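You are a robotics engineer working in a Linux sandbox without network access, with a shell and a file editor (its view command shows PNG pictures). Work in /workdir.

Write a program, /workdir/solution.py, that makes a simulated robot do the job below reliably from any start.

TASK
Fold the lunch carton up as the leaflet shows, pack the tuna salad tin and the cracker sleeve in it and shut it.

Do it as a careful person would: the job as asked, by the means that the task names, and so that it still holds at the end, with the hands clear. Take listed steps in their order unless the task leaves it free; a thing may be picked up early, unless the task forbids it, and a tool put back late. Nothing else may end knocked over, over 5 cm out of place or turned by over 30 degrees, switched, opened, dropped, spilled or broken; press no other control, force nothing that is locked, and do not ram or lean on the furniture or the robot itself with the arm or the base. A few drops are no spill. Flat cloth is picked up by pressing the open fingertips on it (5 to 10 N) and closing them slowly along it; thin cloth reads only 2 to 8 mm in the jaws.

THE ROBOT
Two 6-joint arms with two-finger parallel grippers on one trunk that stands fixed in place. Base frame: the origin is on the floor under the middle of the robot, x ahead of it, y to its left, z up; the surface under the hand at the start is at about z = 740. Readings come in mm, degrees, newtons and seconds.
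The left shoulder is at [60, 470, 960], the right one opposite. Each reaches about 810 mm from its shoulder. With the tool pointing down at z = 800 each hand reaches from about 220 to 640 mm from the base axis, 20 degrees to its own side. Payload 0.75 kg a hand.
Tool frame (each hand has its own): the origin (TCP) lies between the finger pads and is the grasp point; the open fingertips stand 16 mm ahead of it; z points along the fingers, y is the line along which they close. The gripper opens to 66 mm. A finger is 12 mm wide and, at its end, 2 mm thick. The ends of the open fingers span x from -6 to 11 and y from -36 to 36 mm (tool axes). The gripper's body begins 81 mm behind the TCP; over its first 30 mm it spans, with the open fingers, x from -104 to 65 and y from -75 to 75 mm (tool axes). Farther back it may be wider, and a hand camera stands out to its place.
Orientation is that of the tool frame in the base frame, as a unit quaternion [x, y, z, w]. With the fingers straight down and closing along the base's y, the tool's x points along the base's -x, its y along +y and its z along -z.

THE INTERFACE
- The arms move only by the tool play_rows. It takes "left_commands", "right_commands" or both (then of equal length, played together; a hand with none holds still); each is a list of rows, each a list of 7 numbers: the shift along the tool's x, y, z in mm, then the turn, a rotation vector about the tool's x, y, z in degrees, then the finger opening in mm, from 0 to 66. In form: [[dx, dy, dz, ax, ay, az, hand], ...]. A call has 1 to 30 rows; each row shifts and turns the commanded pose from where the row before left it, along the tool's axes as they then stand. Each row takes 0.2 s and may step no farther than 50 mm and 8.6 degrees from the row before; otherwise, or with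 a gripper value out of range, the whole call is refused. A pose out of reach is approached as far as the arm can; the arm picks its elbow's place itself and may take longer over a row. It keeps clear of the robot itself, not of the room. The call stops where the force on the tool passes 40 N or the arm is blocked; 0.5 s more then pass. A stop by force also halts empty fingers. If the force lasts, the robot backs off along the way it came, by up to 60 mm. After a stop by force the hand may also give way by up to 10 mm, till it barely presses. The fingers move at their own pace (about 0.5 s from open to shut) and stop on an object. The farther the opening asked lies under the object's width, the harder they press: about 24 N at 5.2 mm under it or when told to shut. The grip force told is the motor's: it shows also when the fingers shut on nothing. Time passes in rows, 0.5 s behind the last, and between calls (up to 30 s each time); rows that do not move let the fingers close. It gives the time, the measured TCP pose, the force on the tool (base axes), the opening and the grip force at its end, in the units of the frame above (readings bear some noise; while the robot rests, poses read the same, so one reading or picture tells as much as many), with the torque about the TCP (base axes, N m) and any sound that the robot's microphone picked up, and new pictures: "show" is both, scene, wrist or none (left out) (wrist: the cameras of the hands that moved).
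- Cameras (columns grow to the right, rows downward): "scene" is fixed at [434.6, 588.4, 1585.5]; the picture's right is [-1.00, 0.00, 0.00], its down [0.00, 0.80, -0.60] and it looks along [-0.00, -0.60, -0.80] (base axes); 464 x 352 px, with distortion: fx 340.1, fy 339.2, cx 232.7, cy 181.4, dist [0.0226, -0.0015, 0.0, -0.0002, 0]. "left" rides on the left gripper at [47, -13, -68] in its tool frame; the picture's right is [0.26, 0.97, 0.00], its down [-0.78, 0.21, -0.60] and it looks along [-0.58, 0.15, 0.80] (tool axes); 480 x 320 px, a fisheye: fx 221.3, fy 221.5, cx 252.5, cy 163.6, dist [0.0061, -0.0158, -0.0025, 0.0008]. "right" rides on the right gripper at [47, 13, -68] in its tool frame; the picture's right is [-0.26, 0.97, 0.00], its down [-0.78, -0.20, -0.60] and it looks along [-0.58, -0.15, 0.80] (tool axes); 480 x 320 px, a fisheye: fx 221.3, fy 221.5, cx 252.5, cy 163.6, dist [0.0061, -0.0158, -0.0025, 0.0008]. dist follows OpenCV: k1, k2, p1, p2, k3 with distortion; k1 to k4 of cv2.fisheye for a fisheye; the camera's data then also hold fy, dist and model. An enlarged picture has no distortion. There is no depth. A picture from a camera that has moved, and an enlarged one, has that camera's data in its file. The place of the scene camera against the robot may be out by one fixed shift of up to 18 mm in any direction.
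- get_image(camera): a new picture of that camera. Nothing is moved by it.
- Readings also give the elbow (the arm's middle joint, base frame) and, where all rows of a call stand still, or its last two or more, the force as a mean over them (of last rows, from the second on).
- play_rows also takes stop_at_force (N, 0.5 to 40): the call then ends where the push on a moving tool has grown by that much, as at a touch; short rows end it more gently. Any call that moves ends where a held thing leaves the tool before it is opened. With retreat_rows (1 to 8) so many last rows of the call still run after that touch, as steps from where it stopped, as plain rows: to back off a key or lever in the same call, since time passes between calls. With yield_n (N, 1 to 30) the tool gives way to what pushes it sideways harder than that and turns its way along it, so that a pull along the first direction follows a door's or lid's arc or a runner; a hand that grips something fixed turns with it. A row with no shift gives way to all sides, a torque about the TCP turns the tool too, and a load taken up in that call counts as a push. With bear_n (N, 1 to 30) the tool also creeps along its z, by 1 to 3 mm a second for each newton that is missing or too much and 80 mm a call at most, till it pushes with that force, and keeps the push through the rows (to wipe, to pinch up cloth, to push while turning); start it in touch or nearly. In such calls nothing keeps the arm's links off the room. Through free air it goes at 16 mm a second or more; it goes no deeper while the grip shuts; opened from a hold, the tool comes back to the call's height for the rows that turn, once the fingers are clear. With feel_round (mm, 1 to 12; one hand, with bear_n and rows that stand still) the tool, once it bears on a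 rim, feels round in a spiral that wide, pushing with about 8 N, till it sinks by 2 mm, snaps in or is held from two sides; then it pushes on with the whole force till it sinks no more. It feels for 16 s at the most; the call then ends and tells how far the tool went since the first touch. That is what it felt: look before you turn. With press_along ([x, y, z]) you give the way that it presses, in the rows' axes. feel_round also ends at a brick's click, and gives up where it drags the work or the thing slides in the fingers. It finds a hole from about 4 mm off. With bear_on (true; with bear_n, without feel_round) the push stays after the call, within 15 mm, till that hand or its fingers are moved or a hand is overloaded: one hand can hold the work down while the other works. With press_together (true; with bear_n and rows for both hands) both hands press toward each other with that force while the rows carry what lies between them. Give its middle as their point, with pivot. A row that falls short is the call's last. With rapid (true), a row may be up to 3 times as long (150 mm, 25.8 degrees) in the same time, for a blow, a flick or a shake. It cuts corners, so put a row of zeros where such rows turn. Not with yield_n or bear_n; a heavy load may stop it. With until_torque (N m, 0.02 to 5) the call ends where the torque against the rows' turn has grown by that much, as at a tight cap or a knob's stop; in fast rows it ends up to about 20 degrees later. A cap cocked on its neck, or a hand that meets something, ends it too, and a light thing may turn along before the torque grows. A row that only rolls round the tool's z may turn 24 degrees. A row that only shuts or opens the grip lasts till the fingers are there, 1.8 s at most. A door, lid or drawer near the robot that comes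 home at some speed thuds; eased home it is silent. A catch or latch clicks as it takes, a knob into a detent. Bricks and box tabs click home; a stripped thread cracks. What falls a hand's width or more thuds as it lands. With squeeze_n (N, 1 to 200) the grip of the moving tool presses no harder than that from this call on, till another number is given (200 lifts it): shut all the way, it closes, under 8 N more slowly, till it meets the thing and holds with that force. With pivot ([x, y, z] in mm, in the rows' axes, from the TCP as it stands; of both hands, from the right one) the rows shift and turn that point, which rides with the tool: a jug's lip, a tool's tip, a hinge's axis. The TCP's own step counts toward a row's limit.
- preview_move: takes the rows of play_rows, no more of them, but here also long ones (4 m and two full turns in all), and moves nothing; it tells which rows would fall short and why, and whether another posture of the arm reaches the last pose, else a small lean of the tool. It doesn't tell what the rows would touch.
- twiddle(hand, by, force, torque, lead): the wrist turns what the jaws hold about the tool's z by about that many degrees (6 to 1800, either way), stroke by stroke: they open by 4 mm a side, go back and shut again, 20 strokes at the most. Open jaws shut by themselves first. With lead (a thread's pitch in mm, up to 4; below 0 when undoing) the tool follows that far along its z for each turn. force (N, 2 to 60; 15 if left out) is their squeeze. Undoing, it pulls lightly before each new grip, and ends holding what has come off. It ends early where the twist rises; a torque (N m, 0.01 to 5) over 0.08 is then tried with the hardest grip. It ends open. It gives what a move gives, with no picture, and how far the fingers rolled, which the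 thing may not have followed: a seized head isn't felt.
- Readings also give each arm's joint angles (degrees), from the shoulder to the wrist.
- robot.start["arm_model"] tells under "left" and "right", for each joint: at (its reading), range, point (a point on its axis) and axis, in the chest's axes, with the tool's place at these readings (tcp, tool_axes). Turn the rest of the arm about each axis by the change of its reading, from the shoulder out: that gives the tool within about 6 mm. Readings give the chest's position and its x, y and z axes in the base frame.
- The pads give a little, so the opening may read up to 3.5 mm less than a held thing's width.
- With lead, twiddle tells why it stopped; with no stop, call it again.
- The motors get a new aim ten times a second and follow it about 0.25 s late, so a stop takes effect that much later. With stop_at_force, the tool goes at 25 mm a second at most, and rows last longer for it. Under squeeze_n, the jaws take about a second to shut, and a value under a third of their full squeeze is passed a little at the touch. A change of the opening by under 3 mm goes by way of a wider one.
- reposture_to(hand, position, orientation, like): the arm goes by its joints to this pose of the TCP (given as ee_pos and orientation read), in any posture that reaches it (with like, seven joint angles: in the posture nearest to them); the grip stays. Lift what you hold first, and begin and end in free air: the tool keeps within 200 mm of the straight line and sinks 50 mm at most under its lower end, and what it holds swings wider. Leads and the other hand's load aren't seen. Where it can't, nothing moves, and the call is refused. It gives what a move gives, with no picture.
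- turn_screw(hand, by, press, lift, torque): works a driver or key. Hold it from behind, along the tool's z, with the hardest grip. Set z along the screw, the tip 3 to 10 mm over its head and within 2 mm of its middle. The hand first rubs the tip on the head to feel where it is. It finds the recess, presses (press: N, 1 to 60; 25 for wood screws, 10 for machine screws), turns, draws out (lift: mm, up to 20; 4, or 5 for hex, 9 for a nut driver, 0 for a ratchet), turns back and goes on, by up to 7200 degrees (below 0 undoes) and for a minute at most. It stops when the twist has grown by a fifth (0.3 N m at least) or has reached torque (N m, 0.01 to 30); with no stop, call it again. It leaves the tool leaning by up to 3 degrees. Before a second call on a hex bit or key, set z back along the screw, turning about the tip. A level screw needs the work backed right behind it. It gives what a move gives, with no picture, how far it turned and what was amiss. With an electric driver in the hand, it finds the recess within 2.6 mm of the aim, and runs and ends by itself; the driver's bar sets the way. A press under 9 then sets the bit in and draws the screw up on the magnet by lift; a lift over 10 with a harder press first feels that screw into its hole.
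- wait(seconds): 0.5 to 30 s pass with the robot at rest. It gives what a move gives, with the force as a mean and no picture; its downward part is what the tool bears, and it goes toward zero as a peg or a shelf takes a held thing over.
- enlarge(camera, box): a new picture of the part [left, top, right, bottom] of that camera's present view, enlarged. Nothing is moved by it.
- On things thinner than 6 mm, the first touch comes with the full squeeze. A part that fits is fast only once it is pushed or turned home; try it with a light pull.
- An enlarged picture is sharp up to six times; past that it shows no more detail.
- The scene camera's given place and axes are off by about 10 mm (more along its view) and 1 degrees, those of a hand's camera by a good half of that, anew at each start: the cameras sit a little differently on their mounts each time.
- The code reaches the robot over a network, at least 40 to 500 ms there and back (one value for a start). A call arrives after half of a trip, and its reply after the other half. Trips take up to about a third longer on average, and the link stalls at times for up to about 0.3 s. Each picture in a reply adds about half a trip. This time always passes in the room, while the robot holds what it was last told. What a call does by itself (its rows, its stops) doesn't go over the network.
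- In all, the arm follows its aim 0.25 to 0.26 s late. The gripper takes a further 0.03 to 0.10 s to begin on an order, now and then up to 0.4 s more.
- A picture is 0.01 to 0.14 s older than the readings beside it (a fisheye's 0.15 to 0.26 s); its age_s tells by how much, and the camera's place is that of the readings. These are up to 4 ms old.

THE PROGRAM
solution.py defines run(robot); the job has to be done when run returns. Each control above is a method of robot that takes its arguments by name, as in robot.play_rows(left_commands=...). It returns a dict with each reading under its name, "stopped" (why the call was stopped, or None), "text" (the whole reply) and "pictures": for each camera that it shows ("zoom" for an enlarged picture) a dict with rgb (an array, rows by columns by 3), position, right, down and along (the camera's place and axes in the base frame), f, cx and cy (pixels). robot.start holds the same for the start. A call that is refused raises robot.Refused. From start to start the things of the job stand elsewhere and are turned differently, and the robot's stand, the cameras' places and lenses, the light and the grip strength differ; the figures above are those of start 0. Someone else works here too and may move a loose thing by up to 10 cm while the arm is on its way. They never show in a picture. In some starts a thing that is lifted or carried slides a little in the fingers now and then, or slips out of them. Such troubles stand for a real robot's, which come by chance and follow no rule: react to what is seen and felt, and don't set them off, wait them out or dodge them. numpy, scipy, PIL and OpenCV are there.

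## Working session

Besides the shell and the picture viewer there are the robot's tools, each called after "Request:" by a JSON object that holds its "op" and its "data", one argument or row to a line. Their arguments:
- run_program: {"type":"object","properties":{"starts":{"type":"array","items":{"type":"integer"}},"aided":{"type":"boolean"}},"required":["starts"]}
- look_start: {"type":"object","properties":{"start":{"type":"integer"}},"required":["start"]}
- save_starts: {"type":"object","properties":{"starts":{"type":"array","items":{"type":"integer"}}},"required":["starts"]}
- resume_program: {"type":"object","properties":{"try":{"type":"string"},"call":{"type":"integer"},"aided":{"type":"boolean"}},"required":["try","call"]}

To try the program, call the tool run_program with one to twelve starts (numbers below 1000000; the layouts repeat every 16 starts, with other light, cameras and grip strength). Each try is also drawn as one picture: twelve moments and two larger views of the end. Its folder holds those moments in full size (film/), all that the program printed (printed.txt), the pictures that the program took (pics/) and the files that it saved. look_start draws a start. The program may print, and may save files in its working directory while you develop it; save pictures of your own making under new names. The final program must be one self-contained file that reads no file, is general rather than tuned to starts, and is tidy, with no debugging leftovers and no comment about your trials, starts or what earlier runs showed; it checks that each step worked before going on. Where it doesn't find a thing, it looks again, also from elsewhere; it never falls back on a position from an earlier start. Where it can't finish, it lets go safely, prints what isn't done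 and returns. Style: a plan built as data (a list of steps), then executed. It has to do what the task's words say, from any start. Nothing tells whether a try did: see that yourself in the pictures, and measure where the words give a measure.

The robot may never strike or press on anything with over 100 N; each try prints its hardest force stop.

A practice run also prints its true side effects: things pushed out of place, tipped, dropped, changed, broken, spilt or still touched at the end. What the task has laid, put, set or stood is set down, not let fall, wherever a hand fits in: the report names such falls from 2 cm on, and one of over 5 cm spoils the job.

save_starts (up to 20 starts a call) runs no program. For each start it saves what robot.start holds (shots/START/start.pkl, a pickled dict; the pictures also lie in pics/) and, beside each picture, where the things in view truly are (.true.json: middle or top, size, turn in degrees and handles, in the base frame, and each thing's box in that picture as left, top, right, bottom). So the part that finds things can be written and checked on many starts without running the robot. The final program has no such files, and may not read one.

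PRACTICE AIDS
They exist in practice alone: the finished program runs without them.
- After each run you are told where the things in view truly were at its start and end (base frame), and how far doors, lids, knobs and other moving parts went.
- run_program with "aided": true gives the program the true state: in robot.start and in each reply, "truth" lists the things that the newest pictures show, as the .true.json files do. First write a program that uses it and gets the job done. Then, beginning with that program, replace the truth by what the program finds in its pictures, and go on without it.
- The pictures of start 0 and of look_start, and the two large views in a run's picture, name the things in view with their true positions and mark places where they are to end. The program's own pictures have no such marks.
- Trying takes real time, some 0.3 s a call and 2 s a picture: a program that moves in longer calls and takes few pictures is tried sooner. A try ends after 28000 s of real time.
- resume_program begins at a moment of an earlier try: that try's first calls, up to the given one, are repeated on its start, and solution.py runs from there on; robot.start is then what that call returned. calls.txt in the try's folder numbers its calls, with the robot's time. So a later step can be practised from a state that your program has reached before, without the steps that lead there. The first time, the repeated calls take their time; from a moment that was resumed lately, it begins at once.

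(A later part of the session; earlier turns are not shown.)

```bash
cd /workdir && cat src/e_steps.py | sed -n 1,520p
```

```text
# ------------------------------------------------------------ the workplace

class Hinge:
    """A crease: a point on it, the panel's way when flat and when square, and the way along it to the hand."""

    def __init__(self, point, flat, square, side, facing=1):
        self.point, self.flat, self.square, self.side, self.facing = point, flat, square, side, facing

    def out(self, angle):
        return np.cos(np.radians(angle)) * self.flat + np.sin(np.radians(angle)) * self.square

    def at(self, angle, radius, inward=0.0):
        return self.point + radius * self.out(angle) + inward * self.out(angle + 90)

    def next_crease(self, angle, radius):
        """The parallel crease at the panel's far end."""
        return Hinge(self.at(angle, radius), self.out(angle), self.out(angle + 90), self.side, self.facing)

    def side_crease(self, angle, radius, facing=1):
        """The crease up the panel's side."""
        return Hinge(self.at(angle, radius), self.side, self.out(angle + 90), self.out(angle), facing)

    def pose(self, point, plane, lean, gap, finger=0, push=(0, 0, 0)):
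        """Jaws parallel to a panel at angle plane; their middle, or the tip of finger -1 or 1, at the point."""
        c, s = np.cos(np.radians(lean)), np.sin(np.radians(lean))
        z = -c * self.out(plane) - s * self.side
        x = self.facing * (c * self.side - s * self.out(plane))
        return Pose(point - finger * gap / 2 * self.out(plane + 90), np.c_[x, np.cross(z, x), z], gap, push)


class Job(Arms):
    """The arms at work on the carton: where things are, looking, and which hand holds what."""

    def __init__(self, robot):
        super().__init__(robot, World())
        self.way_down, self.picked = {}, set()
        self.middle = 0.0

    @property
    def heading(self):
        return self.world.state[PLACE][2]

    def fold(self, name):
        return self.world.state[FOLDS][NAMES.index(name)]

    def at(self, u, v, z, hand="left"):
        """A point of the carton's frame, with v counted toward the given hand."""
        axes, origin = carton_frame(self.world.state)
        return origin + axes @ [u, v * SIGN[hand], z]

    def ahead(self):
        return turn(Z, self.heading)[:, 0]

    def aside(self, hand):
        return turn(Z, self.heading)[:, 1] * SIGN[hand]

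    def spot(self, hand, point, azimuth, tilt, roll, gap):
        """A pose in the carton's frame, given for the left hand and mirrored for the right one."""
        return Pose(self.at(*point, hand), aim(self.heading + azimuth * SIGN[hand], tilt, roll * SIGN[hand]), gap)

    def wall(self, hand, name, v, facing=1):
        end = 1 if name == "back" else -1
        return Hinge(self.at(end * WALL_U, v, HALF_CARD, hand), end * self.ahead(), Z, self.aside(hand), facing)

    def side(self, hand, u, z=HALF_CARD, facing=1):
        return Hinge(self.at(u, SIDE_V, z, hand), self.aside(hand), Z, -self.ahead(), facing)

    def view(self, hand):
        self.wait(0.5)
        return View(hand, self.robot.get_image(camera=hand)["pictures"][hand], self.joints(hand))

    def scene_view(self):
        """The table in front of the robot as the fixed camera sees it with both arms out of the way."""
        self.travel({hand: Pose((330, 480 * SIGN[hand], 900), aim(0, 0), OPEN) for hand in HANDS})
        whole = View("scene", self.robot.start["pictures"]["scene"])
        corners = whole.pixels(([[x, y, TABLE] for x in (190, 650) for y in (-270, 320)] - whole.eye) @ whole.axes)
        box = np.clip([corners.min(0), corners.max(0)], 0, np.array(whole.clear.shape[::-1]) - 1)
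        return View("scene", self.robot.enlarge(camera="scene", box=box.ravel().tolist())["pictures"]["zoom"])

    def withdraw(self, *hands, v=135):
        """Takes hands to where they overlook the carton from their own side."""
        self.travel({hand: self.spot(hand, (-10, v, 190), -90, 14, 0, OPEN) for hand in hands})

    def look(self, expected=None, hands=HANDS):
        """Measures the carton through the hands' cameras, given the ranges hoped for of creases just worked on."""
        views = [self.view(hand) for hand in hands]
        for reach, enough in ((14, 0.55), (110, 0.4)):
            state, ranges, agreement = self.world.locate(views, reach, expected or {})
            if agreement > enough:
                self.world.state, self.world.ranges = state, ranges
                return
        raise Trouble("the carton isn't to be seen where it should be")

    def let_go(self, *hands, v=135):
        """Ends the holds of these hands and withdraws them."""
        for hand in hands:
            pose, hold = self.goal[hand].but(), self.holds.pop(hand, None)
            if hold in ("front wall", "lid"):
                self.go(hand, pose)
                self.go(hand, pose.but(gap=40))
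                self.go(hand, pose.back(80, 40))
            elif hold:
                self.go(hand, pose.but(15 * Z), pose.but(30 * Z).back(80))
        self.withdraw(*hands, v=v)

    def back_off(self):
        """After trouble: sets down what is carried, opens the hands and takes them back the way they point."""
        holds, self.holds = self.holds, {}
        for hand in sorted(HANDS, key=holds.__contains__):
            with suppress(Trouble):
                if holds.get(hand) not in (None, "press", "lid") and self.opening(hand) > 1:
                    over, down = self.way_down[hand]
                    self.go(hand, self.goal[hand].but((over.tip - self.goal[hand].tip) * Z), over, down, step=15)
            with suppress(Trouble):
                self.go(hand, self.goal[hand].but(gap=max(self.opening(hand) + 8, 30)), squeeze_n=200)
                self.go(hand, self.goal[hand].but(10 * Z).back(70), step=20)
        self.withdraw(*HANDS)

    def grip(self, hand, pose, *later):
        """Slides the open jaws over a card's edge and shuts them on it."""
        self.choose_wrist(hand, pose.back(80), pose, *later)
        self.go(hand, pose.back(80, 44))
        self.go(hand, pose.but(gap=44), step=20)
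        self.settle(hand)
        self.go(hand, pose.but(gap=0))
        if not 1 < self.opening(hand) < 6:
            raise Trouble(f"the {hand} hand did not get hold of the card")

    def press(self, hand, pose, force):
        """Holds the carton down with the fingertips."""
        self.choose_wrist(hand, pose.but(30 * Z).back(70), pose)
        self.go(hand, pose.but(30 * Z).back(70), pose.but(9 * Z))
        self.settle(hand)
        self.go(hand, pose, pose.but(push=-force / 3 * Z), pose.but(push=-force * Z), step=3)
        self.holds[hand] = "press"

    def front_pose(self, hand, angle, lean):
        wall = self.wall(hand, "front", 35)
        return wall.pose(wall.at(angle, 43), angle, lean, 0)

    def hold_front(self, hand, x, heading, lean=35, force=16):
        """Grips the front wall, slides the carton to x and the heading, and holds it down there."""
        def moved(pose):
            swing = turn(Z, heading - self.heading)
            return Pose([x, self.middle, TABLE] + swing @ (pose.tip - self.at(0, 0, 0)), swing @ pose.axes, 0)

        if self.holds.get(hand) != "front wall":
            if self.holds:
                self.let_go(*HANDS)
                self.look()
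            upright = self.front_pose(hand, 88, lean)
            self.grip(hand, self.front_pose(hand, self.fold("front"), lean),
                      moved(upright), moved(self.front_pose(hand, 45, lean)).but(60 * Z))
            self.go(hand, upright, step=5)
            self.holds[hand] = "front wall"
        pose = moved(self.goal[hand])
        self.way_down[hand] = pose, pose
        self.go(hand, self.goal[hand].but(), pose, pose.but(push=-force * Z), step=10)
        self.world.state[PLACE] = x, self.middle, heading
        self.look()


# -------------------------------------------------------- finding the blank

# Points of the blank to look at, each with the hand's azimuth, tilt, roll and distance.
SURVEY = [((20, 20), -80, 20, 0, 210), ((60, 0), -110, 40, -40, 190), ((0, 60), -60, 50, -85, 160),
          ((-20, -40), -100, 20, -90, 140), ((120, 20), -35, 55, -20, 170), ((0, -70), -95, 55, 15, 150),
          ((40, 100), -120, 25, 50, 130), ((90, -20), -45, 15, 85, 150), ((-10, 0), -85, 50, 95, 170),
          ((20, 40), -110, 45, 150, 160), ((60, -30), -75, 55, 185, 180), ((30, 20), -20, 20, 160, 150)]


def find_blank(job):
    """Finds the flat blank, and uses it as a target to learn where hands and cameras truly are."""
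    job.world = World()
    job.drop_goals()
    views = [job.scene_view()]
    job.world.state = job.world.locate(views, 130, {})[0]
    for hand in HANDS:
        for (x, y), azimuth, tilt, roll, distance in SURVEY:
            point = 390 + x, job.at(x, 0, 0)[1] + y * SIGN[hand], TABLE
            pose = Pose(point, aim(azimuth * SIGN[hand], tilt, roll * SIGN[hand]), OPEN).back(distance)
            with suppress(Trouble):
                job.travel({hand: pose})
                views.append(job.view(hand))
        job.withdraw(hand, v=260)
    job.withdraw(*HANDS)
    last = [job.view(hand) for hand in HANDS]
    fitting = job.world.calibrate(views + last)
    cameras = [view.camera for view in fitting]
    if min(map(cameras.count, HANDS)) < len(SURVEY) * 2 / 3 or not set(last) <= set(fitting):
        raise Trouble("the pictures of the flat blank don't agree")
    job.world.assume({name: (-3, 3) for name in NAMES[1:]})


def square_blank(job):
    """Drags the blank square to the robot, between the two things that are to be packed."""
    right, left = sorted(find_item(job, item, hand)[1] for item, hand in zip((TIN, SLEEVE), HANDS))
    job.middle = np.clip(min(max(10, right + 280), (left + right) / 2), 0, 40)
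    job.withdraw(*HANDS)
    job.look()
    target = np.array([382, job.middle, 0])

    def touching(lift, force):
        return {hand: [Pose(job.at(10, 112, 4.5 + lift, hand), aim(-90 * SIGN[hand], 35), 0,
                            -force * Z)] for hand in HANDS}

    for _ in range(5):
        start = job.world.state[PLACE].copy()
        if (abs(start - target) < [12, 15, 5]).all():
            return
        for hand, path in touching(0, 0).items():
            job.choose_wrist(hand, *path)
        job.move(touching(15, 0))
        job.move(touching(0, 0), step=4)
        for share in np.linspace(0, 1.15, 6):
            job.world.state[PLACE] = start + share * (target - start)
            job.move(touching(0, 6), step=8)
        job.move(touching(30, 0), step=10)
        job.withdraw(*HANDS)
        job.look()
    raise Trouble("the blank won't slide")


# --------------------------------------------------------- folding the tray
# Card keeps only a good half of a fold, so each crease is bent far beyond square.

def scoop_front(job, hand):
    """Presses a fingertip against the flat front wall's cut edge and lifts the wall by friction."""
    wall, hold, lean = job.wall(hand, "front", 30), job.goal[OTHER[hand]], 47

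    def tip(angle, radius):
        return wall.pose(wall.at(angle, radius), 80 + 0.6 * angle, lean, OPEN, -1)

    def braced(poses, step):
        job.move({hand: poses, OTHER[hand]: [hold.but(push=hold.push - p.push * [0.8, 0.8, 0]) for p in poses]}, step)

    start = tip(0, 69).but(3 * Z)
    job.choose_wrist(hand, start.but(70 * Z), *(tip(angle, 62) for angle in (0, 25, 50, 75)))
    job.go(hand, start.but(70 * Z), start.but(12 * Z))
    job.settle(hand)
    job.go(hand, start, start.but(push=-5 * Z), step=3)
    height = 3 + job.miss(hand)[2]

    def lifting(angle, lift):
        return tip(angle, 62).but(height * wall.out(90 + 0.6 * angle),
                                  push=lift * wall.out(angle + 90) - 12 * wall.out(angle))

    braced(3 * [lifting(0, -3)], 6)
    braced([lifting(angle, 4) for angle in range(5, 76, 10)], 8)
    braced([tip(45, 87), tip(45, 87).back(70)], 15)


def raise_front(job, hand):
    """Scoops the wall off the table while the other hand holds the blank down, and pushes it over."""
    job.press(OTHER[hand], job.spot(OTHER[hand], (30, 0, 5), -120, 45, -30, 0), 22)
    job.look()
    for _ in range(4):
        if job.fold("front") < 16:
            scoop_front(job, hand)
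            job.withdraw(hand)
            job.look({"front": (16, 45)})
    wall, start = job.wall(hand, "front", 22), job.fold("front")
    if start < 16:
        raise Trouble("the front wall stays flat")

    def pushing(angle, force=0):
        point = wall.at(angle, 62, -HALF_CARD) - 14 * wall.out(max(80, angle))
        return wall.pose(point, 80, 40, OPEN, -1, force * wall.out(angle + 90))

    job.choose_wrist(hand, pushing(start), pushing(157))
    job.go(hand, pushing(start).but(10 * wall.flat + 40 * Z))
    job.go(hand, pushing(start).but(10 * wall.flat), pushing(start), step=12)
    job.go(hand, *(pushing(angle, 3) for angle in np.linspace(start + 10, 157, 10)), step=10)
    job.wait(20)
    job.world.assume({f"{side} front ear": (-34, 6) for side in HANDS})
    job.go(hand, *(pushing(angle) for angle in np.linspace(140, 70, 5)), pushing(70).back(60), step=15)
    job.let_go(*HANDS)


def raise_back(job):
    """Tips the blank up by its front wall, puts a finger under the lid and sweeps it over."""
    job.hold_front("right", 370, 20, lean=50, force=0)
    wall, hold, aside = job.wall("left", "back", 42), job.goal["right"], job.aside("left")

    def under(angle, radius=179, tilt=58):
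        axes = aim(job.heading - 85, tilt, -90)
        return Pose(wall.at(angle, radius, np.interp(angle, [10, 90, 135], [-18, -8, -4])) - 33 * axes[:, 1], axes, OPEN)

    start = max(10, job.fold("back") - 8)
    sweep = [under(angle) for angle in np.linspace(start, 130, 12)]
    sweep += [under(138, 179, 25), under(140, 110, 25), under(142, 52, 25)]
    job.choose_wrist("left", sweep[0].but(60 * aside + 50 * Z), *sweep[::2])
    job.go("left", sweep[0].but(70 * aside + 90 * Z), sweep[0].but(60 * aside))
    if start == 10:
        job.go("right", job.front_pose("right", 46, 50).but(35 * Z), step=8)
    job.go("left", sweep[0], step=15)
    job.go("right", hold, step=8)
    job.let_go("right")
    job.press("right", job.spot("right", (10, 136, 5), -90, 45, 0, 0), 22)
    job.go("left", *sweep, step=16)
    job.go("left", under(153, 52, 25), step=3)
    job.wait(25)
    job.world.assume({f"{side} back ear": (-34, 10) for side in HANDS})
    job.go("left", under(140, 52, 25), under(135, 179, 25), under(125), under(100), under(75), step=20)
    job.go("left", under(75).but(120 * aside))
    job.let_go(*HANDS)


def fold_front_ear(job, hand):
    """Sweeps the ear round with one finger and pinches it flat against its wall."""
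    job.hold_front(OTHER[hand], 390, 0, force=22)
    ear = job.wall(hand, "front", EAR_V).side_crease(job.fold("front"), 38, -1)

    def sweeping(angle, force=0):
        point, slant = ear.at(angle, np.interp(angle, [20, 100, 170], [32, 26, 23]), -HALF_CARD), \
            np.interp(angle, [0, 90, 170], [26, 22, 3])
        gap = np.clip((point - ear.point) @ ear.out(90 - slant) + 3, 0, OPEN)
        return ear.pose(point, -slant, 23, gap, 1, force * ear.out(angle + 90))

    start = sweeping(min(job.fold(hand + " front ear"), -11) - 20)
    job.choose_wrist(hand, start.but(50 * ear.flat + 50 * Z), *(sweeping(angle) for angle in range(0, 181, 30)))
    job.go(hand, start.but(50 * ear.flat + 60 * Z), start.but(40 * ear.flat + 10 * Z), start, step=25)
    job.go(hand, *(sweeping(angle, np.interp(angle, [90, 150], [2, 0])) for angle in range(0, 177, 16)), step=7)
    job.go(hand, sweeping(176).but(gap=0))
    job.go(hand, sweeping(130), sweeping(100).but(gap=50))
    job.go(hand, sweeping(100).but(50 * ear.flat + 20 * Z, 50))


def fold_back_ear(job, hand):
    """Pushes the ear round with shut fingers."""
    if OTHER[hand] not in job.holds:
        job.hold_front(OTHER[hand], 390, 0, force=22)
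    ear = job.wall(hand, "back", EAR_V).side_crease(job.fold("back") + 4, 38)

    def pushing(angle, force=0, clear=5):
        axes = aim(job.heading + np.interp(angle, [0, 90], [-100, -58]) * SIGN[hand], 48)
        return Pose(ear.at(angle, 32, -clear), axes, 0, force * ear.out(angle + 90))

    angles = np.linspace(min(job.fold(hand + " back ear"), -12), 145, 11)
    start, sweep = pushing(angles[0], clear=16), [pushing(angle, 1) for angle in angles]
    job.choose_wrist(hand, start.back(60), *sweep[::2])
    job.go(hand, start.but(70 * ear.flat + 70 * Z), start.but(40 * ear.flat + 10 * Z), start, step=25)
    job.go(hand, *sweep, step=8)
    job.go(hand, *(pushing(angle) for angle in np.linspace(130, 75, 4)), step=10)
    job.go(hand, pushing(75).back(70))


def raise_side(job, hand):
    """Lifts the carton by its front wall, sets it down on a finger under the outer wall and folds that up."""
    holder, job.clicked = OTHER[hand], False
    job.hold_front(holder, 405, 8 * SIGN[hand])
    side, hold = job.side(hand, -15), job.goal[holder]
    lean = 82 if job.fold(holder + " outer") > 80 else 63

    def under(angle):
        return side.pose(side.at(angle, 51, -HALF_CARD), np.interp(angle, [31, 90], [25, 58]), 12, OPEN, -1)

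    start = side.pose(side.at(0, 44, 55), 8, 12, OPEN, -1)
    job.choose_wrist(hand, start.back(100), start, *(under(angle) for angle in range(31, 91, 14)))
    job.go(hand, start.but(105 * side.flat + 78 * Z), start.but(105 * side.flat + 8 * Z))
    lifted = job.front_pose(holder, lean, 35)
    job.go(holder, hold.but(), lifted.but(88 * Z), step=10)
    job.go(hand, start.but(30 * side.flat), start, step=12)
    job.move({hand: [under(31)], holder: [lifted.but(45 * Z), hold.but(), hold]}, step=6)
    job.go(hand, *(under(angle) for angle in np.linspace(40, 88, 5)), step=10)
    job.go(hand, *(under(angle) for angle in np.linspace(75, 35, 4)), step=12)
    job.go(hand, under(35).back(100))


def rolling(job, hand, angle):
    """The jaws astride the upright outer wall, with the inner wall turned over by this angle."""
    top = job.side(hand, np.interp(angle, [90, 150], [-5, 0]), 64.5, -1)
    slant = np.interp(angle, [0, 90, 160, 180], [55, 42, 5, -8])
    radius = np.interp(angle, [0, 90, 155, 170, 180], [28, 37, 56, 55, 50])
    point = top.at(90 + angle, radius, -HALF_CARD) + 6.7 * top.out(90 + min(angle, 90))
    gap = (2 - (point - top.point) @ top.flat) / np.cos(np.radians(slant))
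    return top.pose(point, 90 - slant, 15, max(gap, 56 if angle < 90 else 15.5), 1)


def pinch_down(job, hand):
    """From astride the double wall: pinches it lightly, slides down it and leaves."""
    end = rolling(job, hand, 180)
    job.go(hand, end.but(15 * Z), step=3)
    job.go(hand, end.but(15 * Z, 0), squeeze_n=5)
    job.go(hand, end.but(-10 * Z, 0), step=2)
    job.go(hand, end.but(4 * Z, 0))
    job.go(hand, end.but(4 * Z, 20))
    job.go(hand, end.but(10 * Z, 40), squeeze_n=200)
    over = end.but(67 * Z + 7 * job.ahead(), 40)
    job.go(hand, over, over.but(5 * Z + 60 * job.aside(hand)))


def roll_side(job, hand):
    """Straddles the side flap, rolls its inner wall over the ears and wipes it down toward the slot."""
    holder, first = OTHER[hand], job.fold(OTHER[hand] + " outer") < 80
    if job.fold(hand + " outer") < 22:
        raise_side(job, hand)
    if holder not in job.holds:
        job.hold_front(holder, 405, 8 * SIGN[hand])

    def rising(share):
        side = job.side(hand, -5, facing=-1)
        return side.pose(side.at(17 + 73 * share, 108 - 12 * share, -2), 40, 15, max(share - 0.2, 0) * 70, 1)

    def lid_pose(back, lid):
        crease = job.wall(holder, "back", 42, -1).next_crease(back, WALL_HEIGHT)
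        return crease.pose(crease.at(lid, 62.5), lid, 45, 0, push=-2 * Z)

    aside, side = job.aside(hand), job.side(hand, -5, facing=-1)
    if job.fold(hand + " top") + job.fold(hand + " inner") < 60:
        entry = [rising(0).but(50 * aside + 110 * Z), rising(0).but(50 * aside + 4 * Z), rising(0)]
        lifting = [*map(rising, (0.2, 0.4, 0.6, 0.8, 1)), *(rolling(job, hand, angle) for angle in range(10, 70, 11))]
        closing = [rolling(job, hand, angle) for angle in range(70, 181, 10)]
    else:
        lifting = [side.pose(side.at(angle, 30, -HALF_CARD), 10 + angle / 2, 15, OPEN, -1) for angle in (46, 60, 75, 90)]
        entry = [lifting[0].back(70).but(70 * Z), lifting[0].back(70), lifting[0]]
        closing = [rolling(job, hand, angle) for angle in range(110, 181, 10)]
    job.choose_wrist(hand, *entry, *lifting, *closing)
    job.go(hand, *entry, step=25)
    if first:
        job.let_go(holder)
        job.look()
        job.grip(holder, lid_pose(job.fold("back"), job.fold("lid")), lid_pose(91, 8))
        job.holds[holder] = "lid"
        job.go(holder, lid_pose(85, 3), step=3)
    job.go(hand, *lifting, step=6)
    if first:
        job.go(holder, lid_pose(90, 7), step=3)
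    job.go(hand, *closing, step=4)
    pinch_down(job, hand)
    if first:
        job.go(holder, lid_pose(87, 2), step=4)
        job.let_go(*HANDS)


def latch_side(job, hand):
    """Presses on the top of the double wall, and pinches it again, until its tab has clicked into the slot."""
    if OTHER[hand] not in job.holds:
        job.hold_front(OTHER[hand], 400, 0)
    job.press(hand, job.spot(hand, (-3, 69, 66), -90, 56, 180, 0), 10)
    job.let_go(hand)
    if not job.clicked:
        end = rolling(job, hand, 180)
        way = [end.but(70 * Z + 60 * job.aside(hand), 40), end.but(65 * Z, 40)]
        job.choose_wrist(hand, *way, end)
        job.go(hand, *way)
        job.go(hand, end.but(15 * Z, 40), step=10)
        pinch_down(job, hand)
    if not job.clicked:
        raise Trouble("no click was heard")
    job.world.assume({f"{hand} {name}": (88, 92) for name in ("front ear", "back ear", "outer", "top", "inner")})


def place_tray(job):
    job.middle = 20
    job.hold_front("right", 356, 0, force=0)
    job.let_go(*HANDS)


# ------------------------------------------------------------------ packing

def sight_item(job, item, hand, height, middle, reach):
    """Place of the item as the hand's camera sees it now, or None."""
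    view = job.view(hand)
    place, sure = item_lying(view, camera_of(view, job.world.state), item, height, middle, reach)
    return place if sure > 0.4 else None


def find_item(job, item, first):
    """Looks over one half of the table after the other; gives the item's x, y and heading."""
    for hand in (first, OTHER[first]):
        for x, y in ((340, 330), (420, 410), (270, 260), (430, 260)):
            job.travel({hand: Pose((x, y * SIGN[hand], TABLE + 190), aim(-90 * SIGN[hand], 25, 180), OPEN)})
            place = sight_item(job, item, hand, TABLE, (400, 290 * SIGN[hand]), 230)
            if place is not None:
                return place
        job.withdraw(hand)
    raise Trouble(f"the {item.name} isn't to be seen")


def in_tray(job, item, hand):
    """Looks into the tray from above; tells whether the item lies in it."""
    job.withdraw(OTHER[hand], v=260)
    job.travel({hand: Pose(job.at(-25, 0, 125), aim(job.heading, 21, 180), OPEN)})
    place = sight_item(job, item, hand, TABLE + 2 * HALF_CARD, job.at(0, 0, 0), 50)
    return place is not None and np.linalg.norm(place[:2] - job.at(0, 0, 0)[:2]) < 60


def pick_item(job, item, hand, place):
    """Grips the item across its width, looking again from just above it."""
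    for _ in range(3):
        azimuth = (place[2] + 90 * SIGN[hand] + 90) % 180 - 90 - 90 * SIGN[hand]
        pose = Pose([*place[:2], TABLE + 9] + 14 * turn(Z, azimuth)[:, 0], aim(azimuth, 21, 180), OPEN)
        if np.linalg.norm(job.goal[hand].tip - pose.tip - 30 * Z) < 12:
            job.go(hand, pose.but(20 * Z))
            job.settle(hand)
            job.go(hand, pose, step=8)
            job.settle(hand)
            job.go(hand, pose.but(gap=0))
            if abs(job.opening(hand) - item.size[1]) < 5:
                job.holds[hand], job.way_down[hand] = item.name, (pose.but(100 * Z, 0), pose.but(gap=0))
                job.picked.add(item)
                return
            job.go(hand, pose, pose.but(60 * Z))
            break
        job.choose_wrist(hand, pose.but(80 * Z), pose)
        job.go(hand, pose.but(60 * Z), pose.but(30 * Z))
        place = sight_item(job, item, hand, TABLE, place, 60)
        if place is None:
            break
    raise Trouble(f"the {item.name} wasn't where it had been seen")


def carrying(job, item, hand, middle, lean):
    """The pose that puts the item's middle at a point, going by how the camera sees it lie in the fingers."""
    view, now = job.view(hand), job.pose(hand)
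    (x, z, tilt), _ = fit_box(view, camera_of(view, job.world.state), item,
                              lambda n: (now.axes @ turn(Y, -n[2]), now.tip + now.axes @ [n[0], 0, n[1]]),
```

```bash
cd /workdir && cat src/e_steps.py | sed -n 520,730p
```

```text
                              lambda n: (now.axes @ turn(Y, -n[2]), now.tip + now.axes @ [n[0], 0, n[1]]),
                              np.array([-13.0, -5, 21]))
    tilt = np.clip(tilt - np.clip(tilt - 21, -5, 5), 10, 35)
    axes = turn(job.ahead(), lean) @ aim(job.heading, tilt, 180)
    return Pose(middle - axes @ [np.clip(x, -30, 5), 0, np.clip(z, -6, 10)], axes, 0)


def pack_item(job, item, first, v, lean, height):
    """Lays the item in the tray, clear of the side walls where the lid's wings will go."""
    if item in job.picked and in_tray(job, item, first):
        return
    place = find_item(job, item, first)
    hand = "left" if place[1] > job.at(0, 0, 0)[1] else "right"
    job.withdraw(OTHER[hand])
    pick_item(job, item, hand, place)
    job.go(hand, job.goal[hand].but(40 * Z))
    over = Pose(job.at(-5, v, height + 85), aim(job.heading, 21, 180), 0)
    job.choose_wrist(hand, over.but(200 * job.aside(hand)), over)
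    job.go(hand, over.but(200 * job.aside(hand)))
    job.look(hands=[OTHER[hand]])
    job.withdraw(OTHER[hand], v=260)
    job.go(hand, Pose(job.at(-5, v, height + 85), over.axes, 0))
    down = carrying(job, item, hand, job.at(1, v, height), lean)
    job.go(hand, down.but(65 * Z))
    job.settle(hand)
    job.go(hand, down.but(12 * Z), step=15)
    job.settle(hand)
    job.go(hand, down, step=4)
    del job.holds[hand]
    job.go(hand, down.but(gap=item.size[1] + 4))
    job.go(hand, down.back(110, item.size[1] + 4), step=15)
    if not in_tray(job, item, hand):
        raise Trouble(f"the {item.name} isn't to be seen in the tray")


# ----------------------------------------------------------------- shutting

def hold_ridge(job, hand):
    if job.holds.get(hand) != "press":
        if job.holds:
            job.let_go(*HANDS)
            job.look()
        job.press(hand, job.spot(hand, (-13, 71, 68), -90, 52, 180, 44), 18)
        job.look()


def lid_crease(job, hand, v, back):
    return job.wall(hand, "back", v).next_crease(back, WALL_HEIGHT)


def fold_wing(job, hand):
    """Turns the wing in by its edge, then pinches it flat against the lid."""
    hold_ridge(job, OTHER[hand])
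    wing = lid_crease(job, hand, WING_V, job.fold("back")).side_crease(job.fold("lid"), 52)
    if job.fold(hand + " wing") < 40:
        arc = [wing.pose(wing.at(angle, 22), angle, 45, 0) for angle in np.linspace(job.fold(hand + " wing"), 110, 12)]
        rest = wing.pose(wing.at(60, 22), 60, 45, 0)
        job.grip(hand, *arc)
        job.go(hand, *arc, step=5)
        job.go(hand, arc[-3], rest, step=5)
        job.go(hand, rest.but(gap=30))
        job.go(hand, rest.back(70, 30))

    def pinching(depth, gap, force=0):
        return wing.pose(wing.at(180, depth), 0, 20, gap, push=-force * wing.flat)

    job.choose_wrist(hand, pinching(-70, OPEN), pinching(44, 0))
    job.go(hand, pinching(-80, OPEN), pinching(-40, OPEN), step=25)
    job.go(hand, pinching(32, OPEN, 2), step=6)
    job.go(hand, pinching(36, 56, 1), pinching(39, 46, 1), pinching(42, 30, 1), pinching(44, 15, 1), step=3)
    job.go(hand, *4 * [pinching(44, 0)])
    job.go(hand, pinching(38, 40), pinching(25, OPEN), pinching(-70, OPEN), step=15)


def fold_tuck(job):
    hold_ridge(job, "right")
    tuck = lid_crease(job, "left", -5, job.fold("back")).next_crease(job.fold("lid"), LID_LENGTH)

    def holding(angle):
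        return tuck.pose(tuck.at(angle, 20), angle, 42, 0)

    arc = [holding(angle) for angle in np.linspace(job.fold("tuck"), 100, 10)]
    job.choose_wrist("left", arc[0].back(80), *arc)
    job.go("left", arc[0].back(80, 44).but(100 * tuck.side))
    job.grip("left", *arc)
    job.go("left", *arc, step=5)
    job.go("left", holding(75), holding(55), step=5)
    job.go("left", holding(55).but(gap=30))
    job.go("left", holding(55).back(70, 30))


def tuck_crease(job, ajar, back=91):
    return lid_crease(job, "left", -20, back).next_crease(180 - ajar - back, LID_LENGTH)


def pressing(job, ajar, gap, force):
    """The rear fingertip on the lid, the front one clear above the front wall."""
    tuck = tuck_crease(job, ajar)
    return tuck.pose(tuck.at(0, -42, -HALF_CARD), 2 * ajar - 96, 25, gap, -1,
                     force * tuck.square + min(force, 1) * tuck.flat)


def tuck_in(job):
    """Takes lid and tuck flap in the fork of the jaws and steers the flap in behind the front wall."""
    job.press("right", job.spot("right", (-20, 79.5, 66), -90, 44, -90, 0), 20)
    job.look()
    back = job.fold("back")

    def forking(ajar, tucked, slant, force, back=91, seat=2):
        tuck = tuck_crease(job, ajar, back)
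        return tuck.pose(tuck.at(tucked, 42, -HALF_CARD), ajar - 90 + slant, 25, 46, 1,
                         force * tuck.square - seat * tuck.flat)

    ajar = 180 - back - job.fold("lid")
    slant = 0.6 * (68 - ajar)
    start = forking(ajar, job.fold("tuck") - 10, slant, 0, back, 0)
    swing = [forking(a, np.interp(a, [55, 85], [115, 104]), 0.7 * (67 - a), np.interp(a, [55, 75], [1, 2]))
             for a in range(82, 27, -6) if a < ajar]
    job.choose_wrist("left", start.but(25 * Z), *swing[::3])
    job.go("left", start.but(25 * Z + 90 * job.aside("left")), start.but(20 * Z), start)
    job.go("left", *(forking(ajar, tucked, slant, 0, back) for tucked in (70, 85, 100)), step=4)
    job.go("left", *swing, pressing(job, 24, 46, 1), pressing(job, 18, 52, 1.5), pressing(job, 12, 58, 2), step=3)
    job.let_go("right", v=240)


def shut_lid(job):
    """Tucks the flap in, unless it is in, and keeps the lid pressed down until its crease has set."""
    job.let_go(*job.holds)
    job.look()
    ajar = 180 - job.fold("back") - job.fold("lid")
    if ajar > 30:
        tuck_in(job)
    else:
        job.withdraw("right", v=240)
        job.travel({"left": pressing(job, ajar, 64, 0).but(40 * Z)})
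        job.go("left", pressing(job, ajar, 64, 0), step=8)
    job.go("left", pressing(job, 6, 64, 2), pressing(job, 0, 64, 3), step=2)
    job.wait(30)
    job.go("left", pressing(job, 0, 64, 0).but(70 * Z), step=5)


# ----------------------------------------------------------------- the plan

# A step names what it does, how, and the range of angles in which it has to leave certain creases.
Step = namedtuple("Step", "name action arguments creases")
SIDES = ("right", "left")

PLAN = [
    Step("find the blank", find_blank, (), None),
    Step("square the blank", square_blank, (), None),
    Step("raise the front wall", raise_front, ("right",), {"front": (80, 95)}),
    Step("raise the back wall", raise_back, (), {"back": (69, 96)}),
    *(step for hand in HANDS for step in (
        Step(f"fold the {hand} front ear in", fold_front_ear, (hand,), {f"{hand} front ear": (65, 120)}),
        Step(f"fold the {hand} back ear in", fold_back_ear, (hand,), {f"{hand} back ear": (48, 100)}))),
    *(step for hand in SIDES for step in (
        Step(f"raise the {hand} side wall", raise_side, (hand,), {f"{hand} outer": (18, 62)}),
        Step(f"roll the {hand} inner wall in", roll_side, (hand,),
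             {f"{hand} outer": (80, 100), f"{hand} top": (50, 110), f"{hand} inner": (60, 135)}),
        Step(f"latch the {hand} tab", latch_side, (hand,), {}))),
    Step("place the tray", place_tray, (), {}),
    Step("pack the tuna salad tin", pack_item, (TIN, "left", -30, -15, 18), {}),
    Step("pack the cracker sleeve", pack_item, (SLEEVE, "right", 26, 0, 25), {}),
    *(Step(f"fold the {hand} lid wing", fold_wing, (hand,), {f"{hand} wing": (87, 104)}) for hand in SIDES),
    Step("fold the tuck flap", fold_tuck, (), {"tuck": (33, 70)}),
    Step("shut the lid", shut_lid, (), {"lid": (85, 98), "tuck": (60, 118)}),
]


def faults(job, step):
    """Looks at the carton and names the creases that don't stand as the step has to leave them."""
    job.look(step.creases)
    return ", ".join(f"the {name} crease stands at {job.fold(name):.0f} degrees"
                     for name, (low, high) in step.creases.items() if not low <= job.fold(name) <= high)


def carry_out(job, step):
    """Does a step and checks the carton afterwards."""
    step.action(job, *step.arguments)
    if step.creases is not None:
        job.withdraw(*(hand for hand in HANDS if hand not in job.holds))
        amiss = faults(job, step)
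        if amiss:
            raise Trouble(amiss)


def attempt(job, step):
    """Tries a step a few times, backing off and looking again after trouble; tells whether it got done."""
    for count in range(4):
        try:
            if count and step.creases is not None:
                job.withdraw(*HANDS, v=100 + 35 * count)
                if not faults(job, step) and step.creases:
                    return True
            carry_out(job, step)
            return True
        except (Trouble, job.robot.Refused) as trouble:
            print(f"Trying to {step.name}: {trouble}")
            with suppress(Trouble, job.robot.Refused):
                job.back_off()
    return False


def run(robot):
    job = Job(robot)
    for number, step in enumerate(PLAN):
        if not attempt(job, step):
            print("Not done:", "; ".join(left.name for left in PLAN[number:]))
            return
    print("The carton is folded, packed and shut.")
```

```bash
cd /workdir && cat src/d_motion.py && cat sm.sh && cat mk1.py
```

```text
# ------------------------------------------------------------------ motion

FINGERTIP = np.array([2.0, 0.0, 16.0])
JOINT_LAG = np.array([0.25, 0.65, 0.41, 0.18, 0.05, 0.4])      # degrees that friction holds a joint back
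JOINT_SAG = np.array([0.0, 0.17, 0.25, 0.9, 0.45, 0.0])        # degrees per N m of the arm's own weight
JOINT_STIFFNESS = np.array([1.7, 4.6, 4.1, 1.6, 1.7, 0.18])    # N m per degree
OPEN = 66.0


def sag(hand, q):
    """How far the joints droop under the arm's weight."""
    _, axes, points, joint_axes = forward(hand, q)
    torques = np.cross(joint_axes, points[3] + 47 * axes[:, 2] - points) @ (-9.3 * Z)
    torques[1] += np.cross(joint_axes[1], points[2] - points[1]) @ (-8.9 * Z)
    return JOINT_SAG * torques / 1000


class Pose:
    """Point between the fingertips, tool axes, finger opening and the force to push with."""

    def __init__(self, tip, axes, gap, push=(0, 0, 0)):
        self.tip, self.axes, self.gap, self.push = np.array(tip, float), axes, gap, np.array(push, float)

    def but(self, shift=(0, 0, 0), gap=None, push=(0, 0, 0)):
        return Pose(self.tip + shift, self.axes, self.gap if gap is None else gap, push)

    def back(self, distance, gap=None):
        return self.but(-distance * self.axes[:, 2], gap)

    def toward(self, other, share):
        axes = self.axes @ turn(rotvec(self.axes.T @ other.axes), share)
        return Pose(self.tip + share * (other.tip - self.tip), axes, other.gap,
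                    self.push + share * (other.push - self.push))


class Arms:
    """Moves the fingertips to true poses, allowing for the arms' errors and their joints' lag."""

    def __init__(self, robot, world):
        self.robot, self.world, self.reply = robot, world, robot.start
        self.command, self.aimed, self.goal, self.entry, self.rolls, self.holds = {}, {}, {}, {}, {}, {}
        self.lead = {hand: np.zeros(6) for hand in HANDS}
        self.trim = {hand: np.zeros(6) for hand in HANDS}
        self.gap = {hand: min(OPEN, self.opening(hand)) for hand in HANDS}
        self.clicked = False
        self.anchor()
        self.drop_goals()

    def joints(self, hand):
        return joints_of(self.reply, hand)

    def opening(self, hand):
        return self.reply[hand + "_finger_gap"]

    def pose(self, hand):
        tcp, axes = self.world.tool(hand, self.joints(hand))
        return Pose(tcp + axes @ FINGERTIP, axes, self.gap[hand])

    def miss(self, hand):
        return self.pose(hand).tip - self.goal[hand].tip

    def note(self, reply):
        self.reply = reply
        self.clicked |= "click" in reply["text"]

    def wait(self, seconds):
        self.note(self.robot.wait(seconds=seconds))

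    def anchor(self):
        """Commands the present poses outright, so that later rows count from known ones."""
        for hand in HANDS:
            q = self.joints(hand)
            tcp, axes = self.command[hand] = forward(hand, q - sag(hand, q))[:2]
            with suppress(self.robot.Refused):
                self.note(self.robot.reposture_to(
                    hand=hand, position=tcp.tolist(), orientation=Rotation.from_matrix(axes).as_quat().tolist(),
                    like=list(self.reply[hand + "_joint angles"])))

    def drop_goals(self):
        self.entry.clear()
        for hand in HANDS:
            self.aimed[hand], self.goal[hand], self.rolls[hand] = self.joints(hand), self.pose(hand), JOINT_RANGE[3]

    def ways(self, hand, poses):
        """For each pose, the joint angles along the straight way to it.

        Of all the wrist's courses, this is the calmest: where the wrist is almost straight, the tool points a
        little astray rather than the forearm swinging round.
        """
        free = hand in self.entry
        q = self.entry.pop(hand, self.aimed[hand])[None]
        cost, layers, ends = np.zeros(1), [], [0]
        for begin, end in zip([self.goal[hand], *poses], poses):
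            length = np.linalg.norm(rotvec(begin.axes.T @ end.axes)) / 10 + np.linalg.norm(end.tip - begin.tip) / 80
            for share in np.linspace(0, 1, 2 if free else int(length) + 2)[1:]:
                pose, last = begin.toward(end, share), q
                q, astray = self.world.postures(hand, pose.tip - pose.axes @ FINGERTIP, pose.axes)
                roll, spin = (abs(q[:, None, k] - last[:, k]) for k in (3, 5))
                total = cost + (np.maximum(roll, spin) / 2 if free else 0.03 * roll ** 2 + 1e6 * (spin > 180))
                room = np.minimum(q - JOINT_RANGE[:, 0], JOINT_RANGE[:, 1] - q)
                cost = (total.min(1) + astray ** 2 + np.maximum(35 - room[:, 3:].min(1), 0) * (4 if free else 1)
                        + 1e6 * ((room.min(1) < 0) | (astray > 14)))
                layers.append((q, total.argmin(1)))
            free = False
            ends.append(len(layers))
        cost += 2 * astray ** 2 + 5 * abs(q[:, 3] - np.clip(q[:, 3], *self.rolls[hand]))
        if cost.min() > 1e6:
            raise Trouble(f"the {hand} hand can't work at {poses[-1].tip.round()}")
        track, best = [self.aimed[hand]], cost.argmin()
        for q, links in reversed(layers):
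            track.insert(1, q[best])
            best = links[best]
        return [np.array(track[first:last + 1]) for first, last in zip(ends, ends[1:])]

    def choose_wrist(self, hand, *poses):
        """Picks the wrist's posture for work through these poses; it changes over on the way to its next pose."""
        self.entry[hand], self.rolls[hand] = self.aimed[hand], JOINT_RANGE[3]
        track = np.vstack(self.ways(hand, poses))[1:]
        self.entry[hand], self.rolls[hand] = track[0], (track[:, 3].min() - 35, track[:, 3].max() + 35)

    def stations(self, hand, way, begin, end, count):
        """Joint angles and poses that take the tip along a straight line while the wrist goes its way."""
        for share in np.arange(1, count + 1) / count:
            pose = begin.toward(end, share)
            q = np.array([np.interp(share, np.linspace(0, 1, len(way)), angles) for angles in way.T])
            for _ in range(4):
                tcp, axes = self.world.tool(hand, q)
                points, joint_axes = forward(hand, q)[2:]
                levers = np.cross(joint_axes[:3], pose.tip - points[:3]).T
                q[:3] += np.degrees(np.linalg.solve(levers, pose.tip - tcp - axes @ FINGERTIP))
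            yield q, pose

    def row(self, hand, q, pose):
        """The row that commands these joint angles, plus what it takes to push as the pose asks."""
        self.lead[hand] = np.clip(self.lead[hand] + 4 * (q - self.aimed[hand]), -JOINT_LAG, JOINT_LAG)
        tcp, axes, points, joint_axes = forward(hand, q)
        torques = np.cross(joint_axes, tcp + axes @ FINGERTIP - points) @ pose.push / 1000
        tcp, axes = forward(hand, q + self.lead[hand] + self.trim[hand] - sag(hand, q)
                            + torques / JOINT_STIFFNESS)[:2]
        last_tcp, last_axes = self.command[hand]
        self.command[hand], self.aimed[hand], self.goal[hand] = (tcp, axes), q, pose
        if abs(pose.gap - self.gap[hand]) > 3:
            self.gap[hand] = min(pose.gap, OPEN)
        return [float(x) for x in (*((tcp - last_tcp) @ last_axes), *rotvec(last_axes.T @ axes), self.gap[hand])]

    def play(self, tracks, **options):
        """Plays the hands' stations. Card that slides out of the fingers stops a call, but not the move."""
        while any(tracks.values()):
            rows = {hand + "_commands": [self.row(hand, *station) for station in track[:30]]
                    for hand, track in tracks.items()}
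            size = np.array(list(rows.values()))
            rapid = (np.linalg.norm(size[..., :3], axis=-1).max() > 49
                     or np.linalg.norm(size[..., 3:6], axis=-1).max() > 8.5)
            self.note(self.robot.play_rows(**rows, **options, **({"rapid": True} if rapid else {})))
            slid = re.search(r"stopped in row (\d+).*left the tool", self.reply["text"])
            short = max(map(float, re.findall(r"short by ([\d.]+) mm", self.reply["text"])), default=0)
            lost = [hold for hand, hold in self.holds.items() if hold != "press" and self.opening(hand) < 0.8]
            if self.reply["stopped"] or short > 12 or lost:
                reason = f"the {lost[0]} slipped out of the fingers" if lost else self.reply["stopped"] or "out of reach"
                self.anchor()
                if lost or not slid:
                    self.drop_goals()
                    raise Trouble(reason)
            tracks = {hand: track[min(int(slid[1]), len(track) - 1) if slid else 30:] for hand, track in tracks.items()}
            if slid:
                count = max(map(len, tracks.values()))
                tracks = {hand: tracks.get(hand, count * [(self.aimed[hand], self.goal[hand])]) for hand in HANDS}

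    def move(self, paths, step=35.0, **options):
        """Moves hands through their poses, the n-th poses of both together, by step mm a row."""
        length = max(map(len, paths.values()))
        legs, tracks = {}, {hand: [] for hand in paths}
        for hand, path in paths.items():
            path = [*path, *length * path[-1:]][:length]
            legs[hand] = list(zip(self.ways(hand, path), [self.goal[hand], *path], path))
        for together in zip(*legs.values()):
            count = max(max(np.linalg.norm(end.tip - begin.tip) / step, abs(np.diff(way.T)).max() * (len(way) - 1) / 7)
                        for way, begin, end in together)
            for hand, leg in zip(paths, together):
                tracks[hand] += self.stations(hand, *leg, int(count) + 1)
        self.play(tracks, **options)

    def go(self, hand, *poses, **options):
        self.move({hand: poses}, **options)

    def travel(self, poses):
        """Takes hands through free air to a pose each."""
        for hand, pose in poses.items():
            self.choose_wrist(hand, pose)
        if poses:
            self.move({hand: [pose] for hand, pose in poses.items()})

    def settle(self, hand):
        """Nudges a free hand on until it reads at its goal."""
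        for _ in range(3):
            if np.linalg.norm(self.miss(hand)) < 1:
                break
            error = self.aimed[hand] - self.joints(hand)
            onward = np.sign(error) == np.sign(self.lead[hand])
            turning = ~onward & (abs(error) > 0.12)
            self.trim[hand] = (self.trim[hand] + error * onward) * ~turning
            self.lead[hand][turning] = (np.sign(error) * JOINT_LAG)[turning]
            self.play({hand: [(self.aimed[hand], self.goal[hand])]})
        self.trim[hand] = np.zeros(6)
for d in runs/$1*; do echo $d; grep -E "PRINT|FAILED|DONE|PEEK|REFUSED|OOR|$2" $d/log.txt | cut -c1-${3:-150}; grep -c BRANCH $d/moves.txt | grep -v '^0'; done
"""mk1.py [opt=..] [from=RUN:stepword] ; 'final' builds the plain file"""
import sys,pickle,base64,zlib,glob
def loadall(f):
    o=[]
    with open(f,'rb') as h:
        while True:
            try: o.append(pickle.load(h))
            except EOFError: return o
def source(): return ''.join(open(f).read() for f in sorted(glob.glob('/workdir/src/*.py')))
if __name__=='__main__':
    s=source();opt={};ck=None
    if sys.argv[1:]!=['final']:
        for a in sys.argv[1:]:
            k,v=a.split('=')
            if k=='from':
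                r,w=v.split(':');c=[c for c in loadall(glob.glob(f'runs/{r}*/ckpt.pkl')[0]) if w in c['step']][0];print('resume',r,c['n'],c['step']);ck=base64.b64encode(zlib.compress(pickle.dumps(c)))
            else: opt[k]=v.split(',') if k in('peek','cam') else v
        s+=open('dev1.py').read().replace('__OPT__',repr(opt)).replace('__CKPT__',repr(ck))
    open('solution.py','w').write(s)
```

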